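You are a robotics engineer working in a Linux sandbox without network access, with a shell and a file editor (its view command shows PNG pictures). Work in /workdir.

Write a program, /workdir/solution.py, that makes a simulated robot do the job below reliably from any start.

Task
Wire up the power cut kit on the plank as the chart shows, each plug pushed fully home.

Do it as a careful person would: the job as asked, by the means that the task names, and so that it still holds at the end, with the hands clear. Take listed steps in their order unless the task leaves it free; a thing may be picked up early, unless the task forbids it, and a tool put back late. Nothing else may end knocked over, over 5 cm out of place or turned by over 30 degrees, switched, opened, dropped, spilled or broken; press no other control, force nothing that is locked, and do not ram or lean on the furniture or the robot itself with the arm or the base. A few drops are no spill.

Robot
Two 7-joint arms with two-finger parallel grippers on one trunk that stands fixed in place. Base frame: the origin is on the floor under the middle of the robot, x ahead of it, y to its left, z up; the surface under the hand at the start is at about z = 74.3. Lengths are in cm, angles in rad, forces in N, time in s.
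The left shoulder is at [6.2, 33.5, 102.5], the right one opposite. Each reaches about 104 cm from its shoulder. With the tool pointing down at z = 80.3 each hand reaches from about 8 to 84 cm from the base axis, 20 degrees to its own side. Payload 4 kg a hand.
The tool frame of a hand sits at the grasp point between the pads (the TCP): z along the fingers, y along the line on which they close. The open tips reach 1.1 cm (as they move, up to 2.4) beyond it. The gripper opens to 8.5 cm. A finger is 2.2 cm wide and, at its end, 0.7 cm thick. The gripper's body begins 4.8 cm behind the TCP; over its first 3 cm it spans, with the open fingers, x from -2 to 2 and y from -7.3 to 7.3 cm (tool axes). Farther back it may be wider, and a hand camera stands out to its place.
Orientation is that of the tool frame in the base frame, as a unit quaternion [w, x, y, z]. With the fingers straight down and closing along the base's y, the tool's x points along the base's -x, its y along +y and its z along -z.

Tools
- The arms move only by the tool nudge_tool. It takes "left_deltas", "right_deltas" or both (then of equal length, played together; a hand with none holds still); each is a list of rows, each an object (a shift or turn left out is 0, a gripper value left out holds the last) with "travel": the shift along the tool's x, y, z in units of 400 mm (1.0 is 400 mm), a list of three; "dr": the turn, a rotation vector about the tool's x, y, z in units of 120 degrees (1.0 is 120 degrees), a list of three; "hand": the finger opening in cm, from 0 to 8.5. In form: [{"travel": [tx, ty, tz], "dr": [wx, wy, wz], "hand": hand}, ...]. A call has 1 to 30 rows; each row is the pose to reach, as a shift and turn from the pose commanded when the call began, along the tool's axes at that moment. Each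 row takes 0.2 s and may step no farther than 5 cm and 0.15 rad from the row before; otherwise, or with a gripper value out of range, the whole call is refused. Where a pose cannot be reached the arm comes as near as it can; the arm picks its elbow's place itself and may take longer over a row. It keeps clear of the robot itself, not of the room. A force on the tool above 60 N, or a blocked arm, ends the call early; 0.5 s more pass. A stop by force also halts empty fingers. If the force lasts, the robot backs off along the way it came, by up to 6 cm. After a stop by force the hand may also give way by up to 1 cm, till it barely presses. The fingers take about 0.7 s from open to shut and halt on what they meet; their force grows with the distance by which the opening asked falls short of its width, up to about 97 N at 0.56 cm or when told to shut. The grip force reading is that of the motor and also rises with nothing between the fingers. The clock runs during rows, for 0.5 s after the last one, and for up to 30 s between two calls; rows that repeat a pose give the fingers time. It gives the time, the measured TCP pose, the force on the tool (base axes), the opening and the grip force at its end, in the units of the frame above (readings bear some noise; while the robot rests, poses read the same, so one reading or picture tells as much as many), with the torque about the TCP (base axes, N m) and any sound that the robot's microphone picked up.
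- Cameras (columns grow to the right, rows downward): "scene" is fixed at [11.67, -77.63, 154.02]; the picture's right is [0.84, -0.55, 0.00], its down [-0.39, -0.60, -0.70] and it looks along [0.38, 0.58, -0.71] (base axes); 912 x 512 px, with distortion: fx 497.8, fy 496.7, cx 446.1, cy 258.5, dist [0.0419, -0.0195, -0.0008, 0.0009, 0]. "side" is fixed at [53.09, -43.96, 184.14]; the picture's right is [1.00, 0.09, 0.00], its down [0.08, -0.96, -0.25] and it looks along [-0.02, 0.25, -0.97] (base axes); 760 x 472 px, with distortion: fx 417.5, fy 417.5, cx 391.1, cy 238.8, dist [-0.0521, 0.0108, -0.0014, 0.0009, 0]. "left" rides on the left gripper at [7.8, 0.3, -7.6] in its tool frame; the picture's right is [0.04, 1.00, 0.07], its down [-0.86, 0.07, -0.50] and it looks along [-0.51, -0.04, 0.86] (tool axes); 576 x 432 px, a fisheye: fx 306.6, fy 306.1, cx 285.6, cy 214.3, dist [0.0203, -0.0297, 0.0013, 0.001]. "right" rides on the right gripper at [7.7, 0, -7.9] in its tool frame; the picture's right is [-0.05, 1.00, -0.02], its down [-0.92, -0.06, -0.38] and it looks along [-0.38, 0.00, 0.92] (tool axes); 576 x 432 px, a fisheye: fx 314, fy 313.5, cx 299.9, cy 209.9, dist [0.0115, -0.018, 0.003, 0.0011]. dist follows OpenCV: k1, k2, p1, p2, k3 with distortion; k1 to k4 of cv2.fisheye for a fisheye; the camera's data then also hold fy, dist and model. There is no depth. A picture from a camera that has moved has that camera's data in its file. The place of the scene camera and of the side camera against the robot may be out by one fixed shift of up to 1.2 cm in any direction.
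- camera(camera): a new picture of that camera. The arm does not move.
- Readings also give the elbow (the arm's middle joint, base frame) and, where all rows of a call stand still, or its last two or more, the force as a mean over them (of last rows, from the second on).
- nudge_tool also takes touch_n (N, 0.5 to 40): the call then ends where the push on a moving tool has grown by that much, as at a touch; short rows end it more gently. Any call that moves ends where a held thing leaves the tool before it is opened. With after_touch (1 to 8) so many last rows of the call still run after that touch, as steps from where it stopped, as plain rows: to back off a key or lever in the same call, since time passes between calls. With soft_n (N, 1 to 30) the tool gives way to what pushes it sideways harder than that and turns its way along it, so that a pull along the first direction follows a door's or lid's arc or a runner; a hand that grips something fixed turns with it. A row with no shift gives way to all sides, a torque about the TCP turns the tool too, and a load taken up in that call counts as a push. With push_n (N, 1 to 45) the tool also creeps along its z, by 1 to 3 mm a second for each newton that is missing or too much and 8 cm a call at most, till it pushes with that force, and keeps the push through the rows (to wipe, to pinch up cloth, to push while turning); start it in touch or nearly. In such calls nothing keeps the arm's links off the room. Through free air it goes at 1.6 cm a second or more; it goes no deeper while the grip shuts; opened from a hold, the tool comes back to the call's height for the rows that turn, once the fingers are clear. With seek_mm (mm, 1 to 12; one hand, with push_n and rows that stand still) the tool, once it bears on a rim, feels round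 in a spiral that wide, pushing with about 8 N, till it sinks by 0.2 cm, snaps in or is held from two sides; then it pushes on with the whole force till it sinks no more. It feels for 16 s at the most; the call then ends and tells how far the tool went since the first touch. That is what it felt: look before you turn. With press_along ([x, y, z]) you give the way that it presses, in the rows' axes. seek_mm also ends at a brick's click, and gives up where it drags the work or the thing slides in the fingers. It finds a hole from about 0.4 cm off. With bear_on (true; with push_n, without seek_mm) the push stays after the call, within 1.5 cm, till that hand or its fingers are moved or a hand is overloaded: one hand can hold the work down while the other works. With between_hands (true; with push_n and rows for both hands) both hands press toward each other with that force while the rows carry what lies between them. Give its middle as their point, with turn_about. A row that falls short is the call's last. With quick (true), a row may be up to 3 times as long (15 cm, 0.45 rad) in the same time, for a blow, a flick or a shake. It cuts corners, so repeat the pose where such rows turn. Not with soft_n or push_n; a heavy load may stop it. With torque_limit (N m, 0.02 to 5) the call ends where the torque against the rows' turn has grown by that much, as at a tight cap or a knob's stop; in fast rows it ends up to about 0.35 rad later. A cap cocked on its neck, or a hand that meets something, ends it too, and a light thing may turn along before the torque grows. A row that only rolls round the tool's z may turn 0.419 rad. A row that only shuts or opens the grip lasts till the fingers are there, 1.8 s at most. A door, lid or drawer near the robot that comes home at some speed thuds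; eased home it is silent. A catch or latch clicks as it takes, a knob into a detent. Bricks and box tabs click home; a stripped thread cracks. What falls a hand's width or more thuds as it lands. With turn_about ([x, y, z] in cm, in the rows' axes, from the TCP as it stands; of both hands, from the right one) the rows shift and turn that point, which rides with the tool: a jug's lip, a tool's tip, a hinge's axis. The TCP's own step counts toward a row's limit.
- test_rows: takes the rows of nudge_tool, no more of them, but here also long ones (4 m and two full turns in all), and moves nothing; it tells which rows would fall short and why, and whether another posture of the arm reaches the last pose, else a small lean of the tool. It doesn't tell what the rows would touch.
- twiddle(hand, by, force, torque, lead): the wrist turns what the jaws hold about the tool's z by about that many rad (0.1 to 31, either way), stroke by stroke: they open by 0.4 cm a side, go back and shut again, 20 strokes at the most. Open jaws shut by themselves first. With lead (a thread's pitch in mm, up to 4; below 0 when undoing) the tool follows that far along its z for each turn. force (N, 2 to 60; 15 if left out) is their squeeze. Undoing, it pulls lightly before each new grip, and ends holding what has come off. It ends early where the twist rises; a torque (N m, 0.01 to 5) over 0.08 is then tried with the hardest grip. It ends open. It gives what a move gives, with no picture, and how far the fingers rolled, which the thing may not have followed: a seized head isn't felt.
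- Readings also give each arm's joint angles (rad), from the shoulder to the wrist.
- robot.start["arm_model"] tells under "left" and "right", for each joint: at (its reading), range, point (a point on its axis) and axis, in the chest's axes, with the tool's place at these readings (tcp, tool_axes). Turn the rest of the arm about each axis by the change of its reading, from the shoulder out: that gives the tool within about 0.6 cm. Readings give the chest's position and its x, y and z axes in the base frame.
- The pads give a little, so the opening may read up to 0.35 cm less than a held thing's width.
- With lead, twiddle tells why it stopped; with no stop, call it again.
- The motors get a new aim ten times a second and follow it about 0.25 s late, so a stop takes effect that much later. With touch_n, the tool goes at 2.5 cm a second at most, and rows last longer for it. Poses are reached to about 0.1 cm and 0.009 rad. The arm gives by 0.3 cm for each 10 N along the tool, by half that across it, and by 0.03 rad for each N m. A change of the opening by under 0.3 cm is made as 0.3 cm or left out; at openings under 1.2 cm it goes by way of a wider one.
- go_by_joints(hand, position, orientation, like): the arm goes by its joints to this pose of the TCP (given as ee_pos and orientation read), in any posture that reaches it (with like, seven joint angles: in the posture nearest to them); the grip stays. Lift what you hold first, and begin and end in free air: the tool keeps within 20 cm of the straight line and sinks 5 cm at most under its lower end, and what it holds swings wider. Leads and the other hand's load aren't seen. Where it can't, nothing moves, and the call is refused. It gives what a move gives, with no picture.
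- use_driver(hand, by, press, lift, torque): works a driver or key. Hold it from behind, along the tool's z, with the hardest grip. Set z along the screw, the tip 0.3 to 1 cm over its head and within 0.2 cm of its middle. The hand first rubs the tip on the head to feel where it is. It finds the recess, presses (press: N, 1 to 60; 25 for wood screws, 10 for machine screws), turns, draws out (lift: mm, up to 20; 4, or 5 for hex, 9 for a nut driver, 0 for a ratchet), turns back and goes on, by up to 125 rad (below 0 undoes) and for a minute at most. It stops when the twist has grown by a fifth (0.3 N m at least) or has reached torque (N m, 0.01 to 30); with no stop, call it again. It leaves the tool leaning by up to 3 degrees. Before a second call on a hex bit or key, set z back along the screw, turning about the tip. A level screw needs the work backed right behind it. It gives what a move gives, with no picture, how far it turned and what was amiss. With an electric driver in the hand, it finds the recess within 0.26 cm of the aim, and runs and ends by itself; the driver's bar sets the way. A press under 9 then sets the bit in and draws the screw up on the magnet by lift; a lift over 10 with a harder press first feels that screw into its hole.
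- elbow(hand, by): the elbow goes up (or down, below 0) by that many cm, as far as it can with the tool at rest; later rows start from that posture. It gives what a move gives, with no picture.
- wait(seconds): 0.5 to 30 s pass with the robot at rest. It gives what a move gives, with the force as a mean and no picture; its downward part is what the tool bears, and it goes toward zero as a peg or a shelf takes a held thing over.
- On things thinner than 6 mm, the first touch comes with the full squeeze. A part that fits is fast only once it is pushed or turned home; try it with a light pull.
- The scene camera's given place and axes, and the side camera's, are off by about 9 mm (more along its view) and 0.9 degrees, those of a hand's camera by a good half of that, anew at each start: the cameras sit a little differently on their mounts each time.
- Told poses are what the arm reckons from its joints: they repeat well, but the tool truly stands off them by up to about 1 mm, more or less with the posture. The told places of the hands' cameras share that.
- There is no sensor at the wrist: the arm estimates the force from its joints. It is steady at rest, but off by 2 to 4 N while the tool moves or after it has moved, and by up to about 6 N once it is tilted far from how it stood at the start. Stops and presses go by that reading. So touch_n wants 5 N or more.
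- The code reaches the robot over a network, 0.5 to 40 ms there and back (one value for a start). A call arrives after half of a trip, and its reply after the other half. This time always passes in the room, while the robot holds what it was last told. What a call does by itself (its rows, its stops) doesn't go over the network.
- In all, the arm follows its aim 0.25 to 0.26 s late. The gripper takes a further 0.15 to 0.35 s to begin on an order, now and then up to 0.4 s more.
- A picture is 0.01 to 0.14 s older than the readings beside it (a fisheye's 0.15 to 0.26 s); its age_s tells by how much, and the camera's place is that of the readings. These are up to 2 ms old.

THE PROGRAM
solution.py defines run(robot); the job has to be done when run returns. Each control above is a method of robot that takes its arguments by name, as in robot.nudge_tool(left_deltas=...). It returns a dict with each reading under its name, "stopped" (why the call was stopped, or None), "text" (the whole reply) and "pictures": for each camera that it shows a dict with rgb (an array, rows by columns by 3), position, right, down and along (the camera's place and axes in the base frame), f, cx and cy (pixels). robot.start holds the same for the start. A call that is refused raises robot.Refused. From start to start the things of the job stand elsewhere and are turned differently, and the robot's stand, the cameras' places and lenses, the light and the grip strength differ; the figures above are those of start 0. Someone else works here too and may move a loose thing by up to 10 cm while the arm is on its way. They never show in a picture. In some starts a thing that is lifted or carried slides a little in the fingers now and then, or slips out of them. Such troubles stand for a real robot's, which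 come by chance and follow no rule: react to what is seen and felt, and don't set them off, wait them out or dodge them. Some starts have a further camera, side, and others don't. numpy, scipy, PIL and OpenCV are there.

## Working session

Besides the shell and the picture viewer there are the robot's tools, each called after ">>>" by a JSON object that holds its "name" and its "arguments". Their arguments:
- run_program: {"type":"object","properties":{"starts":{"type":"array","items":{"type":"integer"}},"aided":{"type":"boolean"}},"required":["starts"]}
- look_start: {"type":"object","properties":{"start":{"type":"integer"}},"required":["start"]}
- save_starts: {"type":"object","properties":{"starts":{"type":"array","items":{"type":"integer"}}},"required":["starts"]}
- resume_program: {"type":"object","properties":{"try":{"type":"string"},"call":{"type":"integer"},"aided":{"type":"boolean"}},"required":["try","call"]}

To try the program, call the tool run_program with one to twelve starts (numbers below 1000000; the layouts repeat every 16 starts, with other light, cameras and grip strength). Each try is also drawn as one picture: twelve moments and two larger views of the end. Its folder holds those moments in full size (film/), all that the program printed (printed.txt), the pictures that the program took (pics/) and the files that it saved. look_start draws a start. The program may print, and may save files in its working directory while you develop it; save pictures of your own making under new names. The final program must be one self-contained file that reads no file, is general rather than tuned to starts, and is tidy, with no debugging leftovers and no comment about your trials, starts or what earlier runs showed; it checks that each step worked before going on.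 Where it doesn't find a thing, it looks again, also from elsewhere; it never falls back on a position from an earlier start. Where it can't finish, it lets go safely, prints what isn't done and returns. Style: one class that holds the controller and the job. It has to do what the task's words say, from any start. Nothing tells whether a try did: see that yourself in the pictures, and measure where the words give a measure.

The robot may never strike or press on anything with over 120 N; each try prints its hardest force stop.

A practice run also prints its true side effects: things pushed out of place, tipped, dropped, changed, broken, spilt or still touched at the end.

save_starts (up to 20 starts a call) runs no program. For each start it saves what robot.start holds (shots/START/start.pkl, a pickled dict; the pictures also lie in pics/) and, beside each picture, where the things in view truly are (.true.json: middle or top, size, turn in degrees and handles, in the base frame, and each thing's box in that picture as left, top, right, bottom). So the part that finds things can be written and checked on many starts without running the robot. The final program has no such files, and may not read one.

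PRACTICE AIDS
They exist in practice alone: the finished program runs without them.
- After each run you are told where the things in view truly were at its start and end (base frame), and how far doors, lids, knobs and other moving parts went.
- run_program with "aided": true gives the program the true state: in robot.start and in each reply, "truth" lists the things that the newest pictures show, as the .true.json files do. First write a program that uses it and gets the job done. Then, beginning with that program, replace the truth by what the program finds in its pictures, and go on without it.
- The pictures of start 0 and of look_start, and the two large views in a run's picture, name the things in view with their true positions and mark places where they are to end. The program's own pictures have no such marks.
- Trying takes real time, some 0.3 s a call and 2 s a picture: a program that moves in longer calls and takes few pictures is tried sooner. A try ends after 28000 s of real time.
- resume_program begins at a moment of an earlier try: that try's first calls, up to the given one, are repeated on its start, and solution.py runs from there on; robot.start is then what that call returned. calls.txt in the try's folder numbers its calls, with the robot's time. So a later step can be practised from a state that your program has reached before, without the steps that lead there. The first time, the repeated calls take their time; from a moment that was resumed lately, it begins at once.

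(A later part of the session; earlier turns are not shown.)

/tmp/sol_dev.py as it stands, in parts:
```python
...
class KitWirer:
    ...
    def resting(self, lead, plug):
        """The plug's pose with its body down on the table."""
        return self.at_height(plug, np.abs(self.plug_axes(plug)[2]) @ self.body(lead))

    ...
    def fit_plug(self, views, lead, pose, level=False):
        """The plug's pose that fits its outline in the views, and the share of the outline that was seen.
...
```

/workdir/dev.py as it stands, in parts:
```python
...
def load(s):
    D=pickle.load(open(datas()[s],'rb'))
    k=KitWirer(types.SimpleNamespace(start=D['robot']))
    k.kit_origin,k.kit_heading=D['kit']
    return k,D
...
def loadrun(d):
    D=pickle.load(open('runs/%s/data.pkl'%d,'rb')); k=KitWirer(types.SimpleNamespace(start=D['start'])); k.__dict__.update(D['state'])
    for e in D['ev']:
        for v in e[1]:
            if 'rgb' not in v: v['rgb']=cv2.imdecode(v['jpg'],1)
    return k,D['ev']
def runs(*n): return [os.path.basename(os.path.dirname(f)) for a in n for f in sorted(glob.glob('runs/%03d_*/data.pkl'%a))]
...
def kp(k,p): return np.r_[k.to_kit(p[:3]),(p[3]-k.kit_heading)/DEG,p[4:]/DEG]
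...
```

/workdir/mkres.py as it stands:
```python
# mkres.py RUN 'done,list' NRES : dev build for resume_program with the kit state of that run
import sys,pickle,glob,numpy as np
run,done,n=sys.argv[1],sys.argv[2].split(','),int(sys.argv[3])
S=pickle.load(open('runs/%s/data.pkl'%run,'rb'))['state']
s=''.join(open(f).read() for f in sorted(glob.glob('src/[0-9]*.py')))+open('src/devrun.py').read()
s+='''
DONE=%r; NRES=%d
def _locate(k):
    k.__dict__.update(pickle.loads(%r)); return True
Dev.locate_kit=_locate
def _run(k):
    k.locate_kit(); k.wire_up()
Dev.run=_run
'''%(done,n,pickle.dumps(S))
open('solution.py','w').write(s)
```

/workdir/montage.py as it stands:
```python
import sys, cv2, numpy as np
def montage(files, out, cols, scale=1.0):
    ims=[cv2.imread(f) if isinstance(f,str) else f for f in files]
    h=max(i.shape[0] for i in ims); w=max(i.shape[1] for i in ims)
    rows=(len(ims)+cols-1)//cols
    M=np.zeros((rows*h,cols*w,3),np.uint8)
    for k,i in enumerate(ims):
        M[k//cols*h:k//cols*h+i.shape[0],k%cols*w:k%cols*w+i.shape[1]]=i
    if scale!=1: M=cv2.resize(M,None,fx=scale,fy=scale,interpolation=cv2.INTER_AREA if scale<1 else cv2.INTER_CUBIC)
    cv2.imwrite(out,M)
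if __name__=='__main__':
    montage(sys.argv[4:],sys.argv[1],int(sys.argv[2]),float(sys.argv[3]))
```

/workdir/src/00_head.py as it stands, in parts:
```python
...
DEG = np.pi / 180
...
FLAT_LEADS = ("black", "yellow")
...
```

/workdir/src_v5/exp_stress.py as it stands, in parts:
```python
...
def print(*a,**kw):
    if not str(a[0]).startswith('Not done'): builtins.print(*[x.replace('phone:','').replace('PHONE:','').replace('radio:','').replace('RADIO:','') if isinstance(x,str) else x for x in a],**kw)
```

```bash
cd /workdir; cut -c1-200 runs/054_start0/log.txt | sed -n '1,200p' | grep -n -A40 OVER | cut -c1-190
```

```text
12:OVER left [-11.7   17.07   2.59  76.18  -0.98   0.  ] [-12.45  15.84   9.27  -0.     0.   -45.  ] right [-15.    14.57   8.     0.     0.    45.  ]
13-   nudge r [-23.3  -37.94  33.99   8.54  -0.23  -0.12] [ 1.1 -0.1  0.7] 8.53 412.9     J [-0.4  0.1  0.1  1.7  0.   1.4  0.4]
14-   nudge l [-11.66  17.09   6.56  76.18  -0.89   0.32] [-0.6  0.8 -0.2] 2.05 416.1     J [ 0.5  0.9  0.1  1.3 -0.1  1.  -1.6]
15-   nudge l [-11.65  17.14   4.09  76.08  -0.95   0.22] [-0.9  0.7 -0.1] 2.05 418.9     J [ 0.5  0.9  0.1  1.4 -0.1  0.9 -1.6]
16-   nudge l [-11.64  17.14   2.54  76.08  -0.95   0.22] [-0.2 -0.4  0.6] 2.05 420.4     J [ 0.5  0.9  0.1  1.4 -0.1  0.9 -1.6]
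17-   nudge l [-11.67  17.16   2.7   76.09  -1.18  -0.32] [-1.4  1.4  3.2] 0.43 421.8     J [ 0.5  0.9  0.1  1.4 -0.1  0.9 -1.6]
18-TAKE 0.12 0.43
19-   nudge l [-12.42  15.89   9.25   0.1    0.24 -45.04] [-1.1  0.4 -2.1] 0.43 428.0     J [-0.4  1.1 -0.9  1.5  0.   0.7 -0. ]
20-   nudge r [-20.25   8.08  16.33  -0.13  29.86  44.73] [3.1 0.  2.1] 3.04 434.0     J [ 0.8  0.5  0.3  2.4 -2.8  0.7  1.8]
21-   nudge r [-16.31  13.09   9.47  -0.33  29.66  44.76] [ 2.3 -1.7  0. ] 3.04 439.5     J [ 0.8  0.7  0.3  2.3 -2.8  0.8  1.7]
22-   nudge r [-16.3   13.09   9.48   0.44  30.37  45.18] [ 2.5 -1.3  0.1] 1.67 440.9     J [ 0.8  0.7  0.3  2.3 -2.8  0.8  1.7]
23-   nudge l [-12.44  15.89   9.23   0.24  -0.07 -44.91] [-1.1  0.2 -2.2] 1.61 442.0     J [-0.4  1.1 -0.9  1.5  0.   0.7 -0. ]
24-   nudge l [-12.41  18.7   13.18   0.03   0.13 -44.79] [-1.2  0.3 -3.1] 1.61 444.6     J [-0.4  1.1 -1.   1.5  0.   0.8 -0. ]
25-   nudge l [-12.39  18.7   16.06   0.03   0.13 -44.79] [-0.6  0.3 -2.6] 2.94 446.3     J [-0.4  1.  -1.   1.5 -0.   0.9 -0.1]
26-   nudge l [-37.92  55.15  33.96   8.54   0.11   0.  ] [-1.3  0.  -1.1] 3.01 449.2     J [-1.3  0.1 -1.   1.7  0.1  1.4  0.3]
27-   nudge r [ -4.94 -19.48   6.59   0.19  32.86   0.14] [ 0.3 -0.7  0.6] 1.64 468.5     J [ 0.6  0.7  0.6  2.2 -2.4  0.3  2. ]
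28-   elbow r [ -4.96 -19.46   6.61   0.19  32.86   0.14] [ 1.1 -0.5 -0.2] 1.64 470.4     J [ 0.8  0.9  1.1  2.2 -2.   0.6  1.5]
29-   nudge r [ -3.85 -19.51   6.64   0.19  32.86   0.14] [ 0.7  0.2 -0.1] 1.64 473.0     J [ 0.8  0.9  1.1  2.2 -2.   0.6  1.5]
30-   nudge r [ -2.64 -19.52   6.92   0.05  31.2   -0.07] [-19.5   2.8  -0.4] 1.64 476.8 18  snap  J [ 0.8  0.9  1.   2.1 -1.8  0.6  1.4]
31-ROCK 18 [ 0.95 -0.01  0.15]
32-   nudge r [ -2.68 -19.55   6.89   0.06  32.36   0.02] [-2.4 -1.  -0.9] 1.64 477.5     J [ 0.8  0.9  1.   2.1 -1.9  0.6  1.4]
33-   nudge r [ -2.47 -19.54   6.96   0.39  30.24  -0.23] [-26.7   4.6   1. ] 1.64 481.2 27    J [ 0.8  0.9  1.   2.1 -1.8  0.5  1.3]
34-ROCK 27 [ 1.09 -0.02  0.13]
35-   nudge r [ -2.54 -19.52   6.88   0.02  31.68  -0.14] [-4.7  0.2  0.3] 1.64 482.0     J [ 0.8  0.9  1.   2.1 -1.9  0.6  1.4]
36-   nudge r [ -2.56 -19.52   6.86   0.13  32.15  -0.14] [ 0.2 -0.1 -1.6] 1.64 482.7     J [ 0.8  0.9  1.   2.1 -1.9  0.6  1.4]
37-   nudge r [ -2.36 -19.4    7.3    0.13  33.35  -0.05] [ 1.9  0.  -0.1] 2.6 483.9     J [ 0.8  0.9  1.   2.1 -1.9  0.6  1.5]
38-   nudge r [ -4.63 -19.48  11.6    0.13  33.35  -0.05] [ 0.6 -0.6 -0.1] 2.6 486.4     J [ 0.9  0.7  1.1  2.2 -1.7  0.5  1.4]
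39-   nudge r [ -4.57 -19.39  16.05   0.16  33.34   0.06] [-0.3  0.9 -0.3] 3.01 488.7     J [ 0.9  0.6  1.1  2.1 -1.4  0.5  1.1]
40-   nudge r [ -7.75 -16.9   14.01  -0.1   12.23 -15.39] [ 0.5 -0.2  0.6] 8.53 490.4     J [ 1.1  0.9  1.4  1.8 -0.8  1.   0.4]
41-   nudge r [-23.17 -37.9   34.09   8.31   0.11   0.12] [1.8 0.1 0.6] 8.53 493.5     J [ 0.9  0.3  1.7  1.7 -0.3  1.5  0.8]
42-   go_by r [-23.26 -37.94  33.98   9.     0.     0.23] [ 1.   0.5 -1.6] 8.53 498.4     J [-0.3  0.1  0.1  1.7 -0.   1.4  0.4]
43-   nudge r [ -7.76 -16.95  13.94  -0.05  11.98 -15.19] [ 0.5  0.  -0.3] 8.53 501.3     J [ 0.3  0.6 -0.   1.7  0.5  0.8 -0.8]
44-   nudge r [ -7.8  -22.01  14.01  -0.    11.97  15.06] [ 1.6 -2.2  0.3] 8.53 504.2     J [-0.5  0.5 -0.5  1.9 -0.   0.6 -0. ]
45-SEAT phone dock 0.11 None
```

View /workdir/runs/054_start0/film.png

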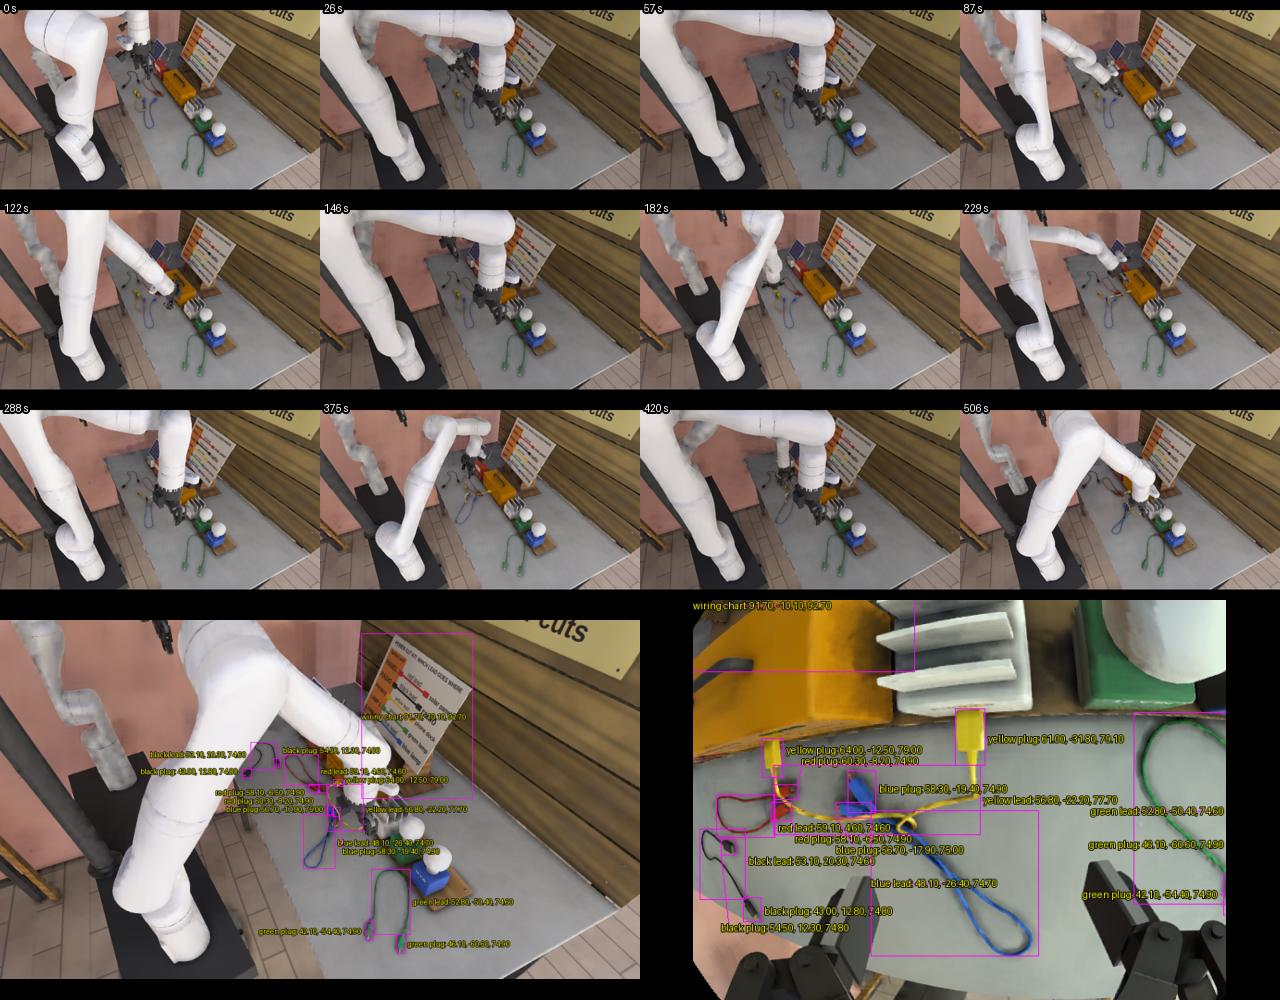

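```bash
cd /workdir; python3 mkres.py 046_start54 'blue lamp,phone dock,PHONES,solar panel,PANEL,RADIO,LAMP 1,LAMP 2,green lamp' 5; python3 -c "
import pickle
S=pickle.load(open('runs/046_start54/data.pkl','rb'))['start']
print(S['arm_model']['left']['range'])"; cat t38.py; cat sec.sh; cat sv.py
```

```text
[[-3.05433, 3.05433], [-2.19911, 2.19911], [-3.05433, 3.05433], [0.03491, 2.53073], [-3.05433, 3.05433], [-2.04204, 2.04204], [-3.05433, 3.05433]]
from dev import *
for run in runs(46,49,51,52,53):
    k,ev=loadrun(run); n=-1; out=[]
    for e in ev:
        if e[0]=='survey': n+=1; k.plugged=e[2]
        if e[0]=='close' and len(e[1])==3 and e[4] is not None and e[4][5]>1.1:
            V,lead,g,p=e[1:]; name=[a for a in CHART[lead] if a not in k.plugged][0]
            r=k.plan_handover(V,p,name); out.append('%d:%s'%(n,r[0][0] if r else 'X%s'%np.r_[p[:2],kp(k,p)[3]].round()))
    if out: print(run,*out)
#!/bin/bash
# sec.sh run round [grep]
awk -v n=$2 '/^=====/{p=($2==n)} p' runs/$1/log.txt | sed -E 's/ +/ /g; s/stopped in row [0-9]+ \([a-z]+ hand\): //; s/nudge //' | sed -E "s, J .*,," | cut -c1-150 | grep -E "${3:-.}"
from dev import *
import sys
ims=[]
for a in sys.argv[1:]:
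    d,ns,*u=a.split(':'); ns=list(map(int,ns.split(','))); k,ev=loadrun(d); n=-1; U=(float(u[0])+30,float(u[0])-30) if u else (60,-60); c=.16
    px=lambda p:(int((U[0]-k.to_kit(p[:3])[1])/c),int((6-k.to_kit(p[:3])[0])/c))
    for e in ev:
        if e[0]=='survey':
            n+=1
            if n in ns: im=ortho(k,e[1],c,U); im=(255*(im/255.)**.75).astype(np.uint8); cv2.putText(im,'%s/%d'%(d[9:],n),(2,255),0,.5,(0,255,255),1); ims.append(im)
        if e[0]=='shift' and n in ns and e[5]: cv2.arrowedLine(im,px(e[5][1]),px(e[5][3]),(255,255,255),1)
        if e[0]=='close' and n in ns: cv2.circle(im,px(e[3]),16,(255,255,255),1)
montage(ims,'v/a.png',4 if u else 2)
```

>>> {"name": "resume_program", "arguments": {"try": "046_start54", "call": 371}}

```text
start 54: the program ran to its end; ended at 1016 s after 162 calls; force stops 0; side effects: none; picture: runs/055_start54/film.png
truly, at the start (base frame, cm): red lead middle [52.4, 38.5, 75.1]; red plug middle [54.7, 25.4, 75.4], turned -154.0 degrees; red plug middle [55.1, 29.7, 75.4], turned -127.0 degrees; black lead middle [46.8, 37.3, 75.2]; black plug middle [44.7, 27.9, 75.2], turned -171.0 degrees; black plug middle [48.9, 27.0, 75.2], turned 176.0 degrees; yellow lead middle [48.2, 12.3, 75.0]; yellow plug middle [53.9, 19.9, 75.2], turned -9.0 degrees; yellow plug middle [58.2, 14.6, 75.2], turned -72.0 degrees; green lead middle [54.7, -21.1, 75.1]; green plug middle [57.7, -32.6, 75.4], turned -169.0 degrees; green plug middle [56.0, -31.9, 75.4], turned -176.0 degrees; blue lead middle [63.8, -15.0, 75.0]; blue plug middle [53.9, -5.6, 75.4], turned 28.0 degrees; blue plug middle [64.8, -2.0, 75.4], turned 60.0 degrees
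truly, at the end (base frame, cm): red lead middle [58.6, 31.4, 77.0]; red plug middle [68.1, 17.7, 79.5], turned -89.0 degrees; red plug middle [67.6, 46.0, 79.5], turned 163.0 degrees; black lead middle [59.0, 17.4, 77.9]; black plug middle [68.1, 13.1, 79.6], turned -89.0 degrees; black plug middle [54.0, 19.6, 75.5], turned 173.0 degrees; yellow lead middle [60.0, -1.2, 77.9]; yellow plug middle [68.2, 8.6, 79.6], turned -89.0 degrees; yellow plug middle [68.6, -10.9, 79.5], turned -90.0 degrees; green lead middle [54.7, -21.1, 75.1]; green plug middle [57.7, -32.6, 75.4], turned -169.0 degrees; green plug middle [56.0, -31.9, 75.4], turned -176.0 degrees; blue lead middle [61.6, -4.4, 75.0]; blue plug middle [48.4, -1.6, 75.4], turned 65.0 degrees; blue plug middle [55.0, 0.0, 75.4], turned 161.0 degrees; wiring chart middle [97.3, 11.8, 93.9], turned -91.0 degrees
 radio:<over>carryX(), radio:<over>carryX(), radio:nofit,noplan, radio:nofit,noplan, radio:(reach) 275
```

```bash
cd /workdir; sed -E 's/ +/ /g; s/stopped in row [0-9]+ \([a-z]+ hand\): //; s/nudge //' runs/055_start54/log.txt | grep -A16 OVER | cut -c1-200; grep -E "FIT|=====" runs/055_start54/log.txt; python3 sv.py 055_start54:0,1,2,3,4:15
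```

```text
OVER right [-23.36 11.59 2.59 156.71 -0.37 0. ] [-12.45 9.31 9.27 0. 0. 45. ] left [-15. 10.58 8. 0. 0. -45. ]
 l [-33.04 39.59 33.91 -1.01 0.11 -0.11] [ 2.3 -0.3 2.5] 8.51 770.3 J [ 0.4 0. 1. 1.7 -0. 1.4 0.5]
 r [-23.3 11.53 6.35 156.51 -0.52 0.25] [ 1.4 -0.2 0.7] 1.96 775.1 J [ 0.6 1.2 -1. 0.8 0.9 1.4 1.4]
 r [-23.31 11.49 3.94 156.51 -0.52 0.25] [ 1.7 -0.3 1.4] 1.96 777.8 J [ 0.6 1.3 -0.9 0.9 0.9 1.4 1.4]
 r [-23.33 11.56 2.55 156.51 -0.52 0.25] [1.2 0.4 0.2] 1.96 779.3 J [ 0.6 1.3 -0.9 0.9 0.9 1.3 1.4]
 r [-23.33 11.55 2.56 156.51 -0.52 0.25] [1.5 0.2 0.4] 0.45 780.6 J [ 0.6 1.3 -0.9 0.9 0.9 1.3 1.4]
TAKE -0.03 0.45
 r [-13.48 11.43 8.89 156.51 -0.61 0.11] [-0.7 0. -0.7] 0.45 787.6 SHORT J [ 0.8 1.4 -0.9 0. 0.9 1.7 1.9]
 r [-13.44 11.43 2.97 156.51 -0.61 0.11] [0.7 0.6 1.5] 0.45 790.6 J [ 0.7 1.4 -0.9 0.3 0.9 1.6 1.8]
 r [-13.43 11.44 2.99 156.51 -0.61 0.11] [0.8 0.5 1.1] 1.6 791.7 J [ 0.7 1.4 -0.9 0.3 0.9 1.6 1.8]
 r [-13.51 11.52 8.06 156.62 -0.49 0.14] [ 0.1 0.4 -1.4] 1.6 794.2 J [ 0.8 1.4 -0.9 0.1 0.9 1.7 1.9]
 r [-13.63 11.32 11.3 156.51 -0.63 -0.36] [ 1.3 -0.6 -2.1] 3.0 796.1 SHORT J [ 0.8 1.4 -0.9 0. 1. 1.7 1.9]
 r [-13.75 11.16 13.65 156.52 -0.76 -0.85] [ 0.4 0.5 -2.9] 4.0 797.7 SHORT J [ 0.8 1.3 -0.9 0. 0.9 1.8 1.9]
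 r [-13.88 11.06 14.81 156.52 -0.94 -1.12] [ 1.7 -0.9 -2.3] 4.0 798.9 SHORT J [ 0.8 1.3 -0.9 0. 0.9 1.8 1.9]
 r [-18.68 -12.06 27.25 0.14 8.72 -0.08] [ 1.7 -1.4 -0.2] 8.51 803.9 J [ 0.3 0.5 -0.6 1.3 0.4 1.3 -0.9]
 r [-18.66 -36.07 27.23 0.14 8.72 -0.08] [ 0.4 -1.8 -0.5] 8.51 806.8 J [-0.3 0.3 -0.6 1.6 0.2 1.1 -0.3]
 r [-34.23 -55.6 33.96 -0.78 0.11 0.23] [ 1.1 -0.7 0.5] 8.51 810.2 J [-0.8 0.1 -0.4 1.7 0. 1.4 0.4]
--
OVER right [-13.67 11.22 2.79 158.27 -24.05 0. ] [-12.45 8.81 9.27 0. 0. 45. ] left [-15. 10.09 8. 0. 0. -45. ]
 l [-33.05 39.58 33.97 -0.89 -0.11 -0.23] [2.2 0.3 0.4] 8.51 848.1 J [-0.1 0. 0.4 1.7 -0. 1.4 0.5]
 r [-13.62 11.38 7.1 158.52 -24.14 -0.16] [ 0.7 -0.3 0.9] 1.99 853.2 J [ 0.8 1.2 -0.7 0.7 1.1 1.4 1.4]
 r [-13.61 11.24 4.29 158.51 -23.92 -0.01] [-0.9 0.3 1.3] 1.99 855.9 J [ 0.8 1.3 -0.7 0.7 1.1 1.3 1.4]
 r [-13.65 11.24 2.82 158.51 -23.92 -0.01] [-0.3 -0.9 2.2] 1.99 857.4 J [ 0.8 1.3 -0.7 0.7 1.1 1.3 1.4]
 r [-13.65 11.23 2.83 158.51 -23.92 -0.01] [-0.1 -1.4 2.6] 1.01 858.7 J [ 0.8 1.3 -0.7 0.7 1.1 1.3 1.4]
TAKE 0.04 1.01
 r [-12.55 10.9 8.95 146.47 -22.43 2.73] [ 0.9 -0.9 -0.9] 1.01 863.1 SHORT J [ 0.9 1.4 -0.7 0.1 1.1 1.7 1.6]
 r [-12.63 10.86 3.33 146.61 -22.42 2.75] [1.2 0.8 0.7] 1.01 866.0 J [ 0.9 1.4 -0.7 0.3 1.1 1.6 1.5]
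 r [-12.62 10.87 3.36 146.47 -22.43 2.73] [0.7 0.4 0.4] 2.04 867.1 J [ 0.9 1.4 -0.7 0.3 1.1 1.6 1.5]
 r [-13.79 11.89 8.06 146.47 -22.34 2.87] [1.1 0. 0.2] 2.04 869.8 J [ 1. 1.4 -0.7 0. 1.1 1.7 1.6]
 r [-13.86 11.69 11.41 146.67 -22.32 2.43] [2. 0.3 0.5] 3.05 871.6 SHORT J [ 1. 1.4 -0.7 0. 1.1 1.7 1.7]
 r [-13.86 11.87 7.99 192.38 -22.68 2.79] [ 2. -1.3 0.9] 4.03 873.6 J [ 0.7 1.1 -0.8 1. 1.1 1.1 1.9]
 r [-13.78 11.91 15.96 192.18 -22.7 2.63] [ 1.4 -2.2 -3.2] 4.03 877.3 J [ 0.7 1.1 -0.8 0.9 1.1 1.3 2. ]
 r [-18.74 -12.01 27.29 359.8 9.18 0.06] [ 2. 0.4 -2.7] 8.48 883.4 J [ 0.3 0.5 -0.6 1.3 0.4 1.3 -0.9]
 r [-18.74 -36.07 27.33 -0.07 8.83 0.17] [ 2. -1. 0.2] 8.48 886.5 J [-0.3 0.3 -0.6 1.6 0.2 1.1 -0.3]
 r [-34.33 -55.54 33.99 -0.66 0.23 -0. ] [2.1 0.1 0.5] 8.48 890.0 J [-0.8 0.1 -0.4 1.7 0. 1.4 0.4]
===== 0 radio 1.18 [-20.85  10.85   0.49 150.     0.     0.  ]
FIT 3 [-21.01  10.58   0.81 156.71  -0.37  90.  ] true None
===== 1 radio 1.08 [-10.8   10.4    0.49 150.     0.     0.  ]
FIT 3 [-10.82  10.09   1.51 158.27 -24.05  90.  ] true None
===== 2 radio 1.08 [ -9.3    8.45   0.49 150.     0.     0.  ]
FIT 3 None true None
===== 3 radio 1.07 [ -9.15   8.9    0.49 142.5    0.     0.  ]
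FIT 3 None true None
===== 4 radio 1.08 [ -9.15   8.45   0.49 150.     0.     0.  ]
FIT 3 [ -9.52   8.24   1.49 157.12 -28.81   0.  ] true None
```

View /workdir/v/a.png

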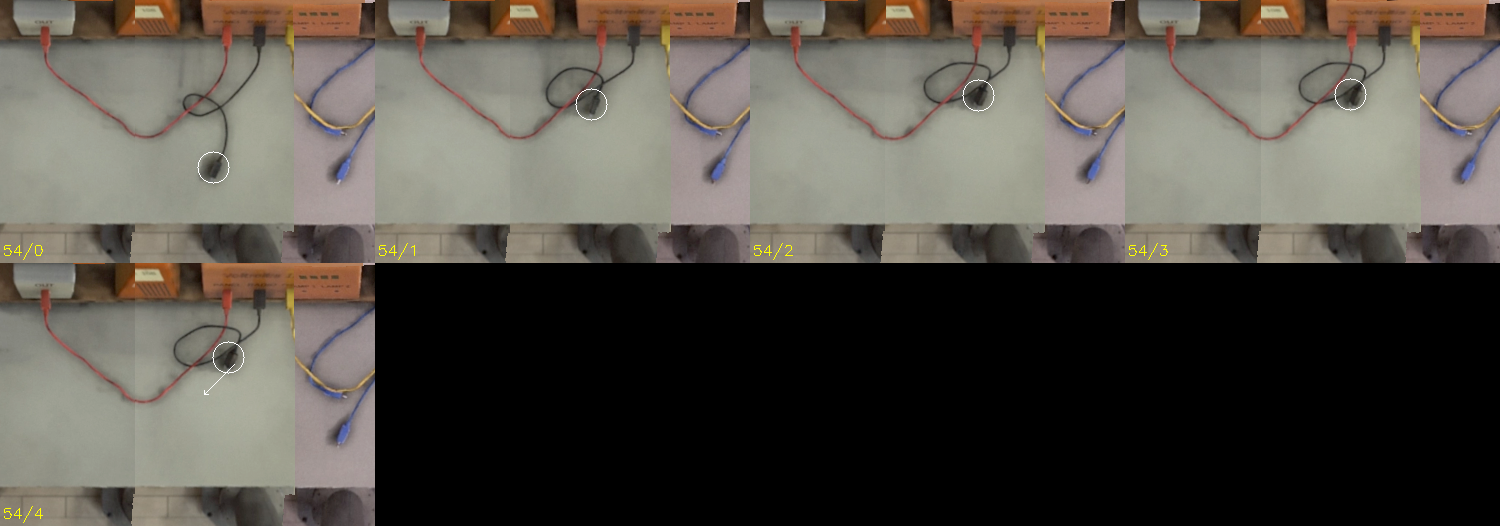

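```bash
cd /workdir; cat dev.py ed.py; ls runs | tr '\n' ' ' | cut -c1-3000 | tail -c 1200; nproc
```

```text
import pickle, glob, numpy as np, cv2, types, os
from montage import montage
np.set_printoptions(precision=2,suppress=True,linewidth=200)
src=''.join(open(f).read() for f in sorted(glob.glob('src/[0-9]*.py')))
open('/tmp/sol_dev.py','w').write(src)
exec(compile(src,'/tmp/sol_dev.py','exec'))
def datas():
    return {int(d.split('start')[1].split('/')[0]):d for d in sorted(glob.glob('runs/00[78]_start*/data.pkl'))}
def load(s):
    D=pickle.load(open(datas()[s],'rb'))
    k=KitWirer(types.SimpleNamespace(start=D['robot']))
    k.kit_origin,k.kit_heading=D['kit']
    return k,D
def bgr(v): return np.ascontiguousarray(v['rgb'][...,::-1])
SLACK=.1
ALL=(0,17,2,19,4,21,6,23,8,25,10,27,12,29,14,31)
def loadfit(s):
    k,D=load(s); f='/tmp/fit%d.pkl'%s
    if not os.path.exists(f):
        k.fit_sockets(D['cal']); k.table=np.median([t['foot_top_z'][0] for t in D['truth'] if t['name'].endswith('plug')]); k.kit_origin[2]=k.table
        pickle.dump({a:getattr(k,a) for a in ('scale','kit_heading','table','kit_origin','mount_error','socket') if hasattr(k,a)},open(f,'wb'))
    k.__dict__.update(pickle.load(open(f,'rb')))
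    c=lambda v:k.corrected(v,k.mount_error[v['camera']])
    D['survey']=[c(v) for v in D['survey']]; D['cal']=[c(v) for v in D['cal']]; D['close']=[(t,[c(v) for v in vs]) for t,vs in D['close']]
    return k,D
def loadrun(d):
    D=pickle.load(open('runs/%s/data.pkl'%d,'rb')); k=KitWirer(types.SimpleNamespace(start=D['start'])); k.__dict__.update(D['state'])
    for e in D['ev']:
        for v in e[1]:
            if 'rgb' not in v: v['rgb']=cv2.imdecode(v['jpg'],1)
    return k,D['ev']
def runs(*n): return [os.path.basename(os.path.dirname(f)) for a in n for f in sorted(glob.glob('runs/%03d_*/data.pkl'%a))]
def near(v,p,lead):
    T=[t for t in v['truth'] if t['name'].startswith(lead)]
    if not T: return None
    t=min(T,key=lambda t:np.linalg.norm(np.array(t['centre'])-p[:3])); return np.r_[t['centre'],(t['yaw']+90)*DEG,(t['tilt']-90)*DEG,0]
def kp(k,p): return np.r_[k.to_kit(p[:3]),(p[3]-k.kit_heading)/DEG,p[4:]/DEG]
def ortho(k,V,c=.14,U=(62,-62)):
    x=np.arange(6,-36,-c); u=np.arange(U[0],U[1],-c)
    P=k.to_base(np.stack(np.broadcast_arrays(x[:,None],u[None],.5),-1)); best=np.zeros(P.shape[:2]); out=np.zeros(P.shape,np.uint8)
    for v in V:
        im=k.sample(v,bgr(v),P); d=1/np.linalg.norm(P-v['place'],axis=2)*k.sample(v,(~k.hand_mask(v)).astype(np.float32),P)
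        out[d>best]=im[d>best]; best=np.maximum(best,d)
    return out
def crop(k,v,p,r=50,z=2):
    c=k.project(v,p[:3]); im=cv2.resize(cv2.getRectSubPix(bgr(v),(2*r,2*r),tuple(map(float,c))),None,fx=z,fy=z,interpolation=cv2.INTER_CUBIC)
    return im,lambda P:((k.project(v,P)-c+r)*z).astype(int)
def sub(f,a,b,n=1):
    f='/workdir/src/'+f; s=open(f).read(); assert a in s,(f,a); open(f,'w').write(s.replace(a,b) if n==0 else s.replace(a,b,n))
def redo(f,name,new):
    "replace a method"
    import re
    f='/workdir/src/'+f; s=open(f).read(); m=re.search(r'(    @staticmethod\n)?    def %s\(.*?\n(?=\n    (def|@|#)|\n*\Z|\n\ndef )'%name,s,re.S); assert m,name
    open(f,'w').write(s[:m.start()]+new+s[m.end()+(0 if new else 1):])
t38 030_start211 030_start214 030_start22 030_start40 030_start41 030_start42 030_start43 030_start44 030_start45 030_start46 030_start47 031_start214 031_start36 032_start51 032_start54 032_start57 032_start58 032_start59 032_start60 032_start62 032_start63 033_start64 033_start65 033_start66 033_start67 033_start68 033_start69 033_start70 033_start71 034_start67 034_start72 034_start75 034_start76 034_start82 034_start83 034_start86 034_start87 035_start87 036_start87 037_start73 037_start74 037_start77 037_start78 037_start79 037_start80 037_start84 037_start99 038_start112 038_start113 038_start114 038_start115 038_start116 038_start117 038_start118 038_start119 039_start116 040_start0 040_start2 040_start5 041_start0 042_start0 043_start0 044_start0 045_start0 046_start116 046_start119 046_start120 046_start121 046_start122 046_start132 046_start135 046_start54 047_start2 047_start4 047_start6 047_start7 048_start0 049_start0 050_start54 051_start54 052_start123 052_start124 052_start125 052_start131 052_start135 052_start142 052_start143 052_start54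 053_start126 053_start127 053_start128 053_start129 053_start130 053_start133 053_start134 053_start148 054_start0 055_start54 
2
```

```bash
cd /workdir; cat > t39.py <<'E'
from dev import *
import time
C=[]
for run in runs(46,50,51,52,53,55):
    k,ev=loadrun(run); n=-1
    for e in ev:
        if e[0]=='survey': n+=1; k.plugged=e[2]
        if e[0]=='close' and len(e[1])==3 and e[4] is None:
            V,lead,g,p=e[1:]
            out=[]
            for pitch,lift,roll in product((-28,0,28),(0,1.2),(0,90 if lead in FLAT_LEADS else 45)):
                s=k.resting(lead,np.r_[g[:4],pitch*DEG,roll*DEG]); s[2]+=lift
                f,sh=k.fit_plug(V,lead,s); out.append((sh,pitch,lift,roll,f))
            out.sort(key=lambda o:-o[0]); b=out[0]
            print(run[:3],run[9:],n,lead,'%.2f'%b[0],b[1:4],kp(k,b[4]).round(1),[('%.2f'%o[0],)+o[1:4] for o in out[1:3]],flush=True)
E
timeout 570 python3 t39.py
```

```text
046 135 29 yellow 0.33 (28, 1.2, 90) [  -9.4  -10.5    2.5 -135.6    5.    98.1] [('0.31', -28, 1.2, 0), ('0.31', 0, 1.2, 90)]
046 135 31 yellow 0.42 (0, 1.2, 90) [-18.1 -19.1   1.3 146.8  24.9  81.6] [('0.41', 28, 0, 90), ('0.33', -28, 1.2, 0)]
046 54 19 black 0.54 (-28, 0, 90) [-11.5   4.5   1.2 147.9 -10.   64.4] [('0.52', -28, 1.2, 90), ('0.52', 0, 1.2, 90)]
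046 54 26 black 0.52 (0, 1.2, 90) [-10.9   5.2   1.4 145.6   0.6  65.7] [('0.51', 28, 0, 90), ('0.51', 28, 1.2, 90)]
046 54 27 black 0.51 (0, 1.2, 90) [-10.5   5.8   1.6 147.4   5.8  58. ] [('0.50', 28, 0, 90), ('0.47', 0, 0, 90)]
046 54 28 black 0.50 (0, 0, 90) [-10.3   6.3   1.1 153.7  -5.4  58.3] [('0.45', 28, 0, 90), ('0.43', -28, 0, 0)]
046 54 36 black 0.67 (-28, 0, 90) [-13.8  17.2   1.4  54.3  28.2  52.2] [('0.65', 0, 1.2, 90), ('0.65', 0, 0, 90)]
051 54 3 black 0.49 (0, 0, 90) [-11.9  20.6   1.3  -5.2   4.6 116.3] [('0.44', -28, 0, 90), ('0.40', 28, 0, 0)]
051 54 4 black 0.50 (28, 0, 90) [ -11.9   12.9    1.3 -122.2   16.3   60.9] [('0.50', 0, 0, 90), ('0.45', -28, 0, 90)]
051 54 5 black 0.56 (28, 0, 90) [ -11.9   13.     1.3 -116.7   17.    60.2] [('0.52', 28, 1.2, 0), ('0.50', 0, 0, 90)]
051 54 6 black 0.45 (28, 1.2, 0) [-12.3  21.3   2.1  -4.    2.8  50.2] [('0.45', 0, 0, 90), ('0.45', 0, 1.2, 0)]
051 54 7 black 0.43 (0, 0, 90) [-11.7  13.7   0.6 -50.2   1.3  68.3] [('0.39', -28, 0, 90), ('0.37', -28, 0, 0)]
052 142 4 blue 0.36 (0, 1.2, 45) [ -4.9 -18.9   0.8 -77.2  -4.4  73.1] [('0.36', 0, 0, 45), ('0.36', -28, 0, 45)]
053 134 28 black 0.39 (-28, 0, 90) [ -10.    -1.2    1.9 -164.5  -47.1   96. ] [('0.37', -28, 1.2, 90), ('0.33', 28, 1.2, 90)]
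053 134 29 black 0.36 (28, 1.2, 90) [ -10.    -1.4    1.5 -191.6   17.6  104.4] [('0.35', 28, 0, 0), ('0.34', 0, 0, 0)]
053 134 30 black 0.43 (28, 1.2, 90) [  -9.8   -1.8    2.1 -176.2   46.5   95.8] [('0.43', -28, 1.2, 0), ('0.37', -28, 0, 90)]
053 134 31 black 0.39 (-28, 0, 90) [-10.7  -0.9   1.5 -51.5 -15.8  68. ] [('0.36', 0, 1.2, 0), ('0.35', 28, 0, 90)]
053 134 34 black 0.48 (-28, 0, 90) [ -19.2   -4.8    1.1 -107.5    3.    59. ] [('0.48', 28, 0, 90), ('0.43', 0, 0, 90)]
053 134 37 black 0.40 (28, 0, 0) [-19.3  14.4   0.8 154.8   9.1   8.6] [('0.40', -28, 1.2, 0), ('0.39', 0, 1.2, 90)]
053 134 38 black 0.44 (0, 0, 90) [ -21.    12.5    0.7 -110.2   -5.6  105.1] [('0.44', -28, 0, 90), ('0.43', 28, 1.2, 0)]
053 134 39 black 0.49 (-28, 1.2, 0) [ -19.5    5.1    1.7 -114.2  -60.2   27.4] [('0.48', -28, 0, 90), ('0.45', 0, 0, 0)]
053 134 40 black 0.38 (28, 1.2, 0) [-19.4   7.6   2.1 149.4  29.1  38.2] [('0.38', 28, 0, 0), ('0.38', -28, 0, 0)]
053 134 41 black 0.43 (0, 1.2, 0) [-18.1  20.3   0.7 135.5   6.7   9.6] [('0.43', 0, 0, 90), ('0.41', 28, 0, 90)]
053 134 43 black 0.47 (-28, 0, 0) [-17.1  22.2   0.9 130.   12.3  -6.2] [('0.46', 0, 0, 0), ('0.46', 28, 0, 0)]
053 134 44 black 0.46 (28, 0, 0) [-17.4  21.9   0.9 126.3  18.7   2.4] [('0.46', 0, 1.2, 0), ('0.45', 28, 1.2, 0)]
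055 54 2 black 0.75 (-28, 0, 90) [ -9.5   8.3   1.4 157.8 -29.   58. ] [('0.74', -28, 1.2, 90), ('0.70', 0, 0, 90)]
055 54 3 black 0.40 (-28, 1.2, 90) [ -8.8   9.    3.1 129.9  -0.4  91.4] [('0.39', 28, 1.2, 90), ('0.36', -28, 0, 90)]
```

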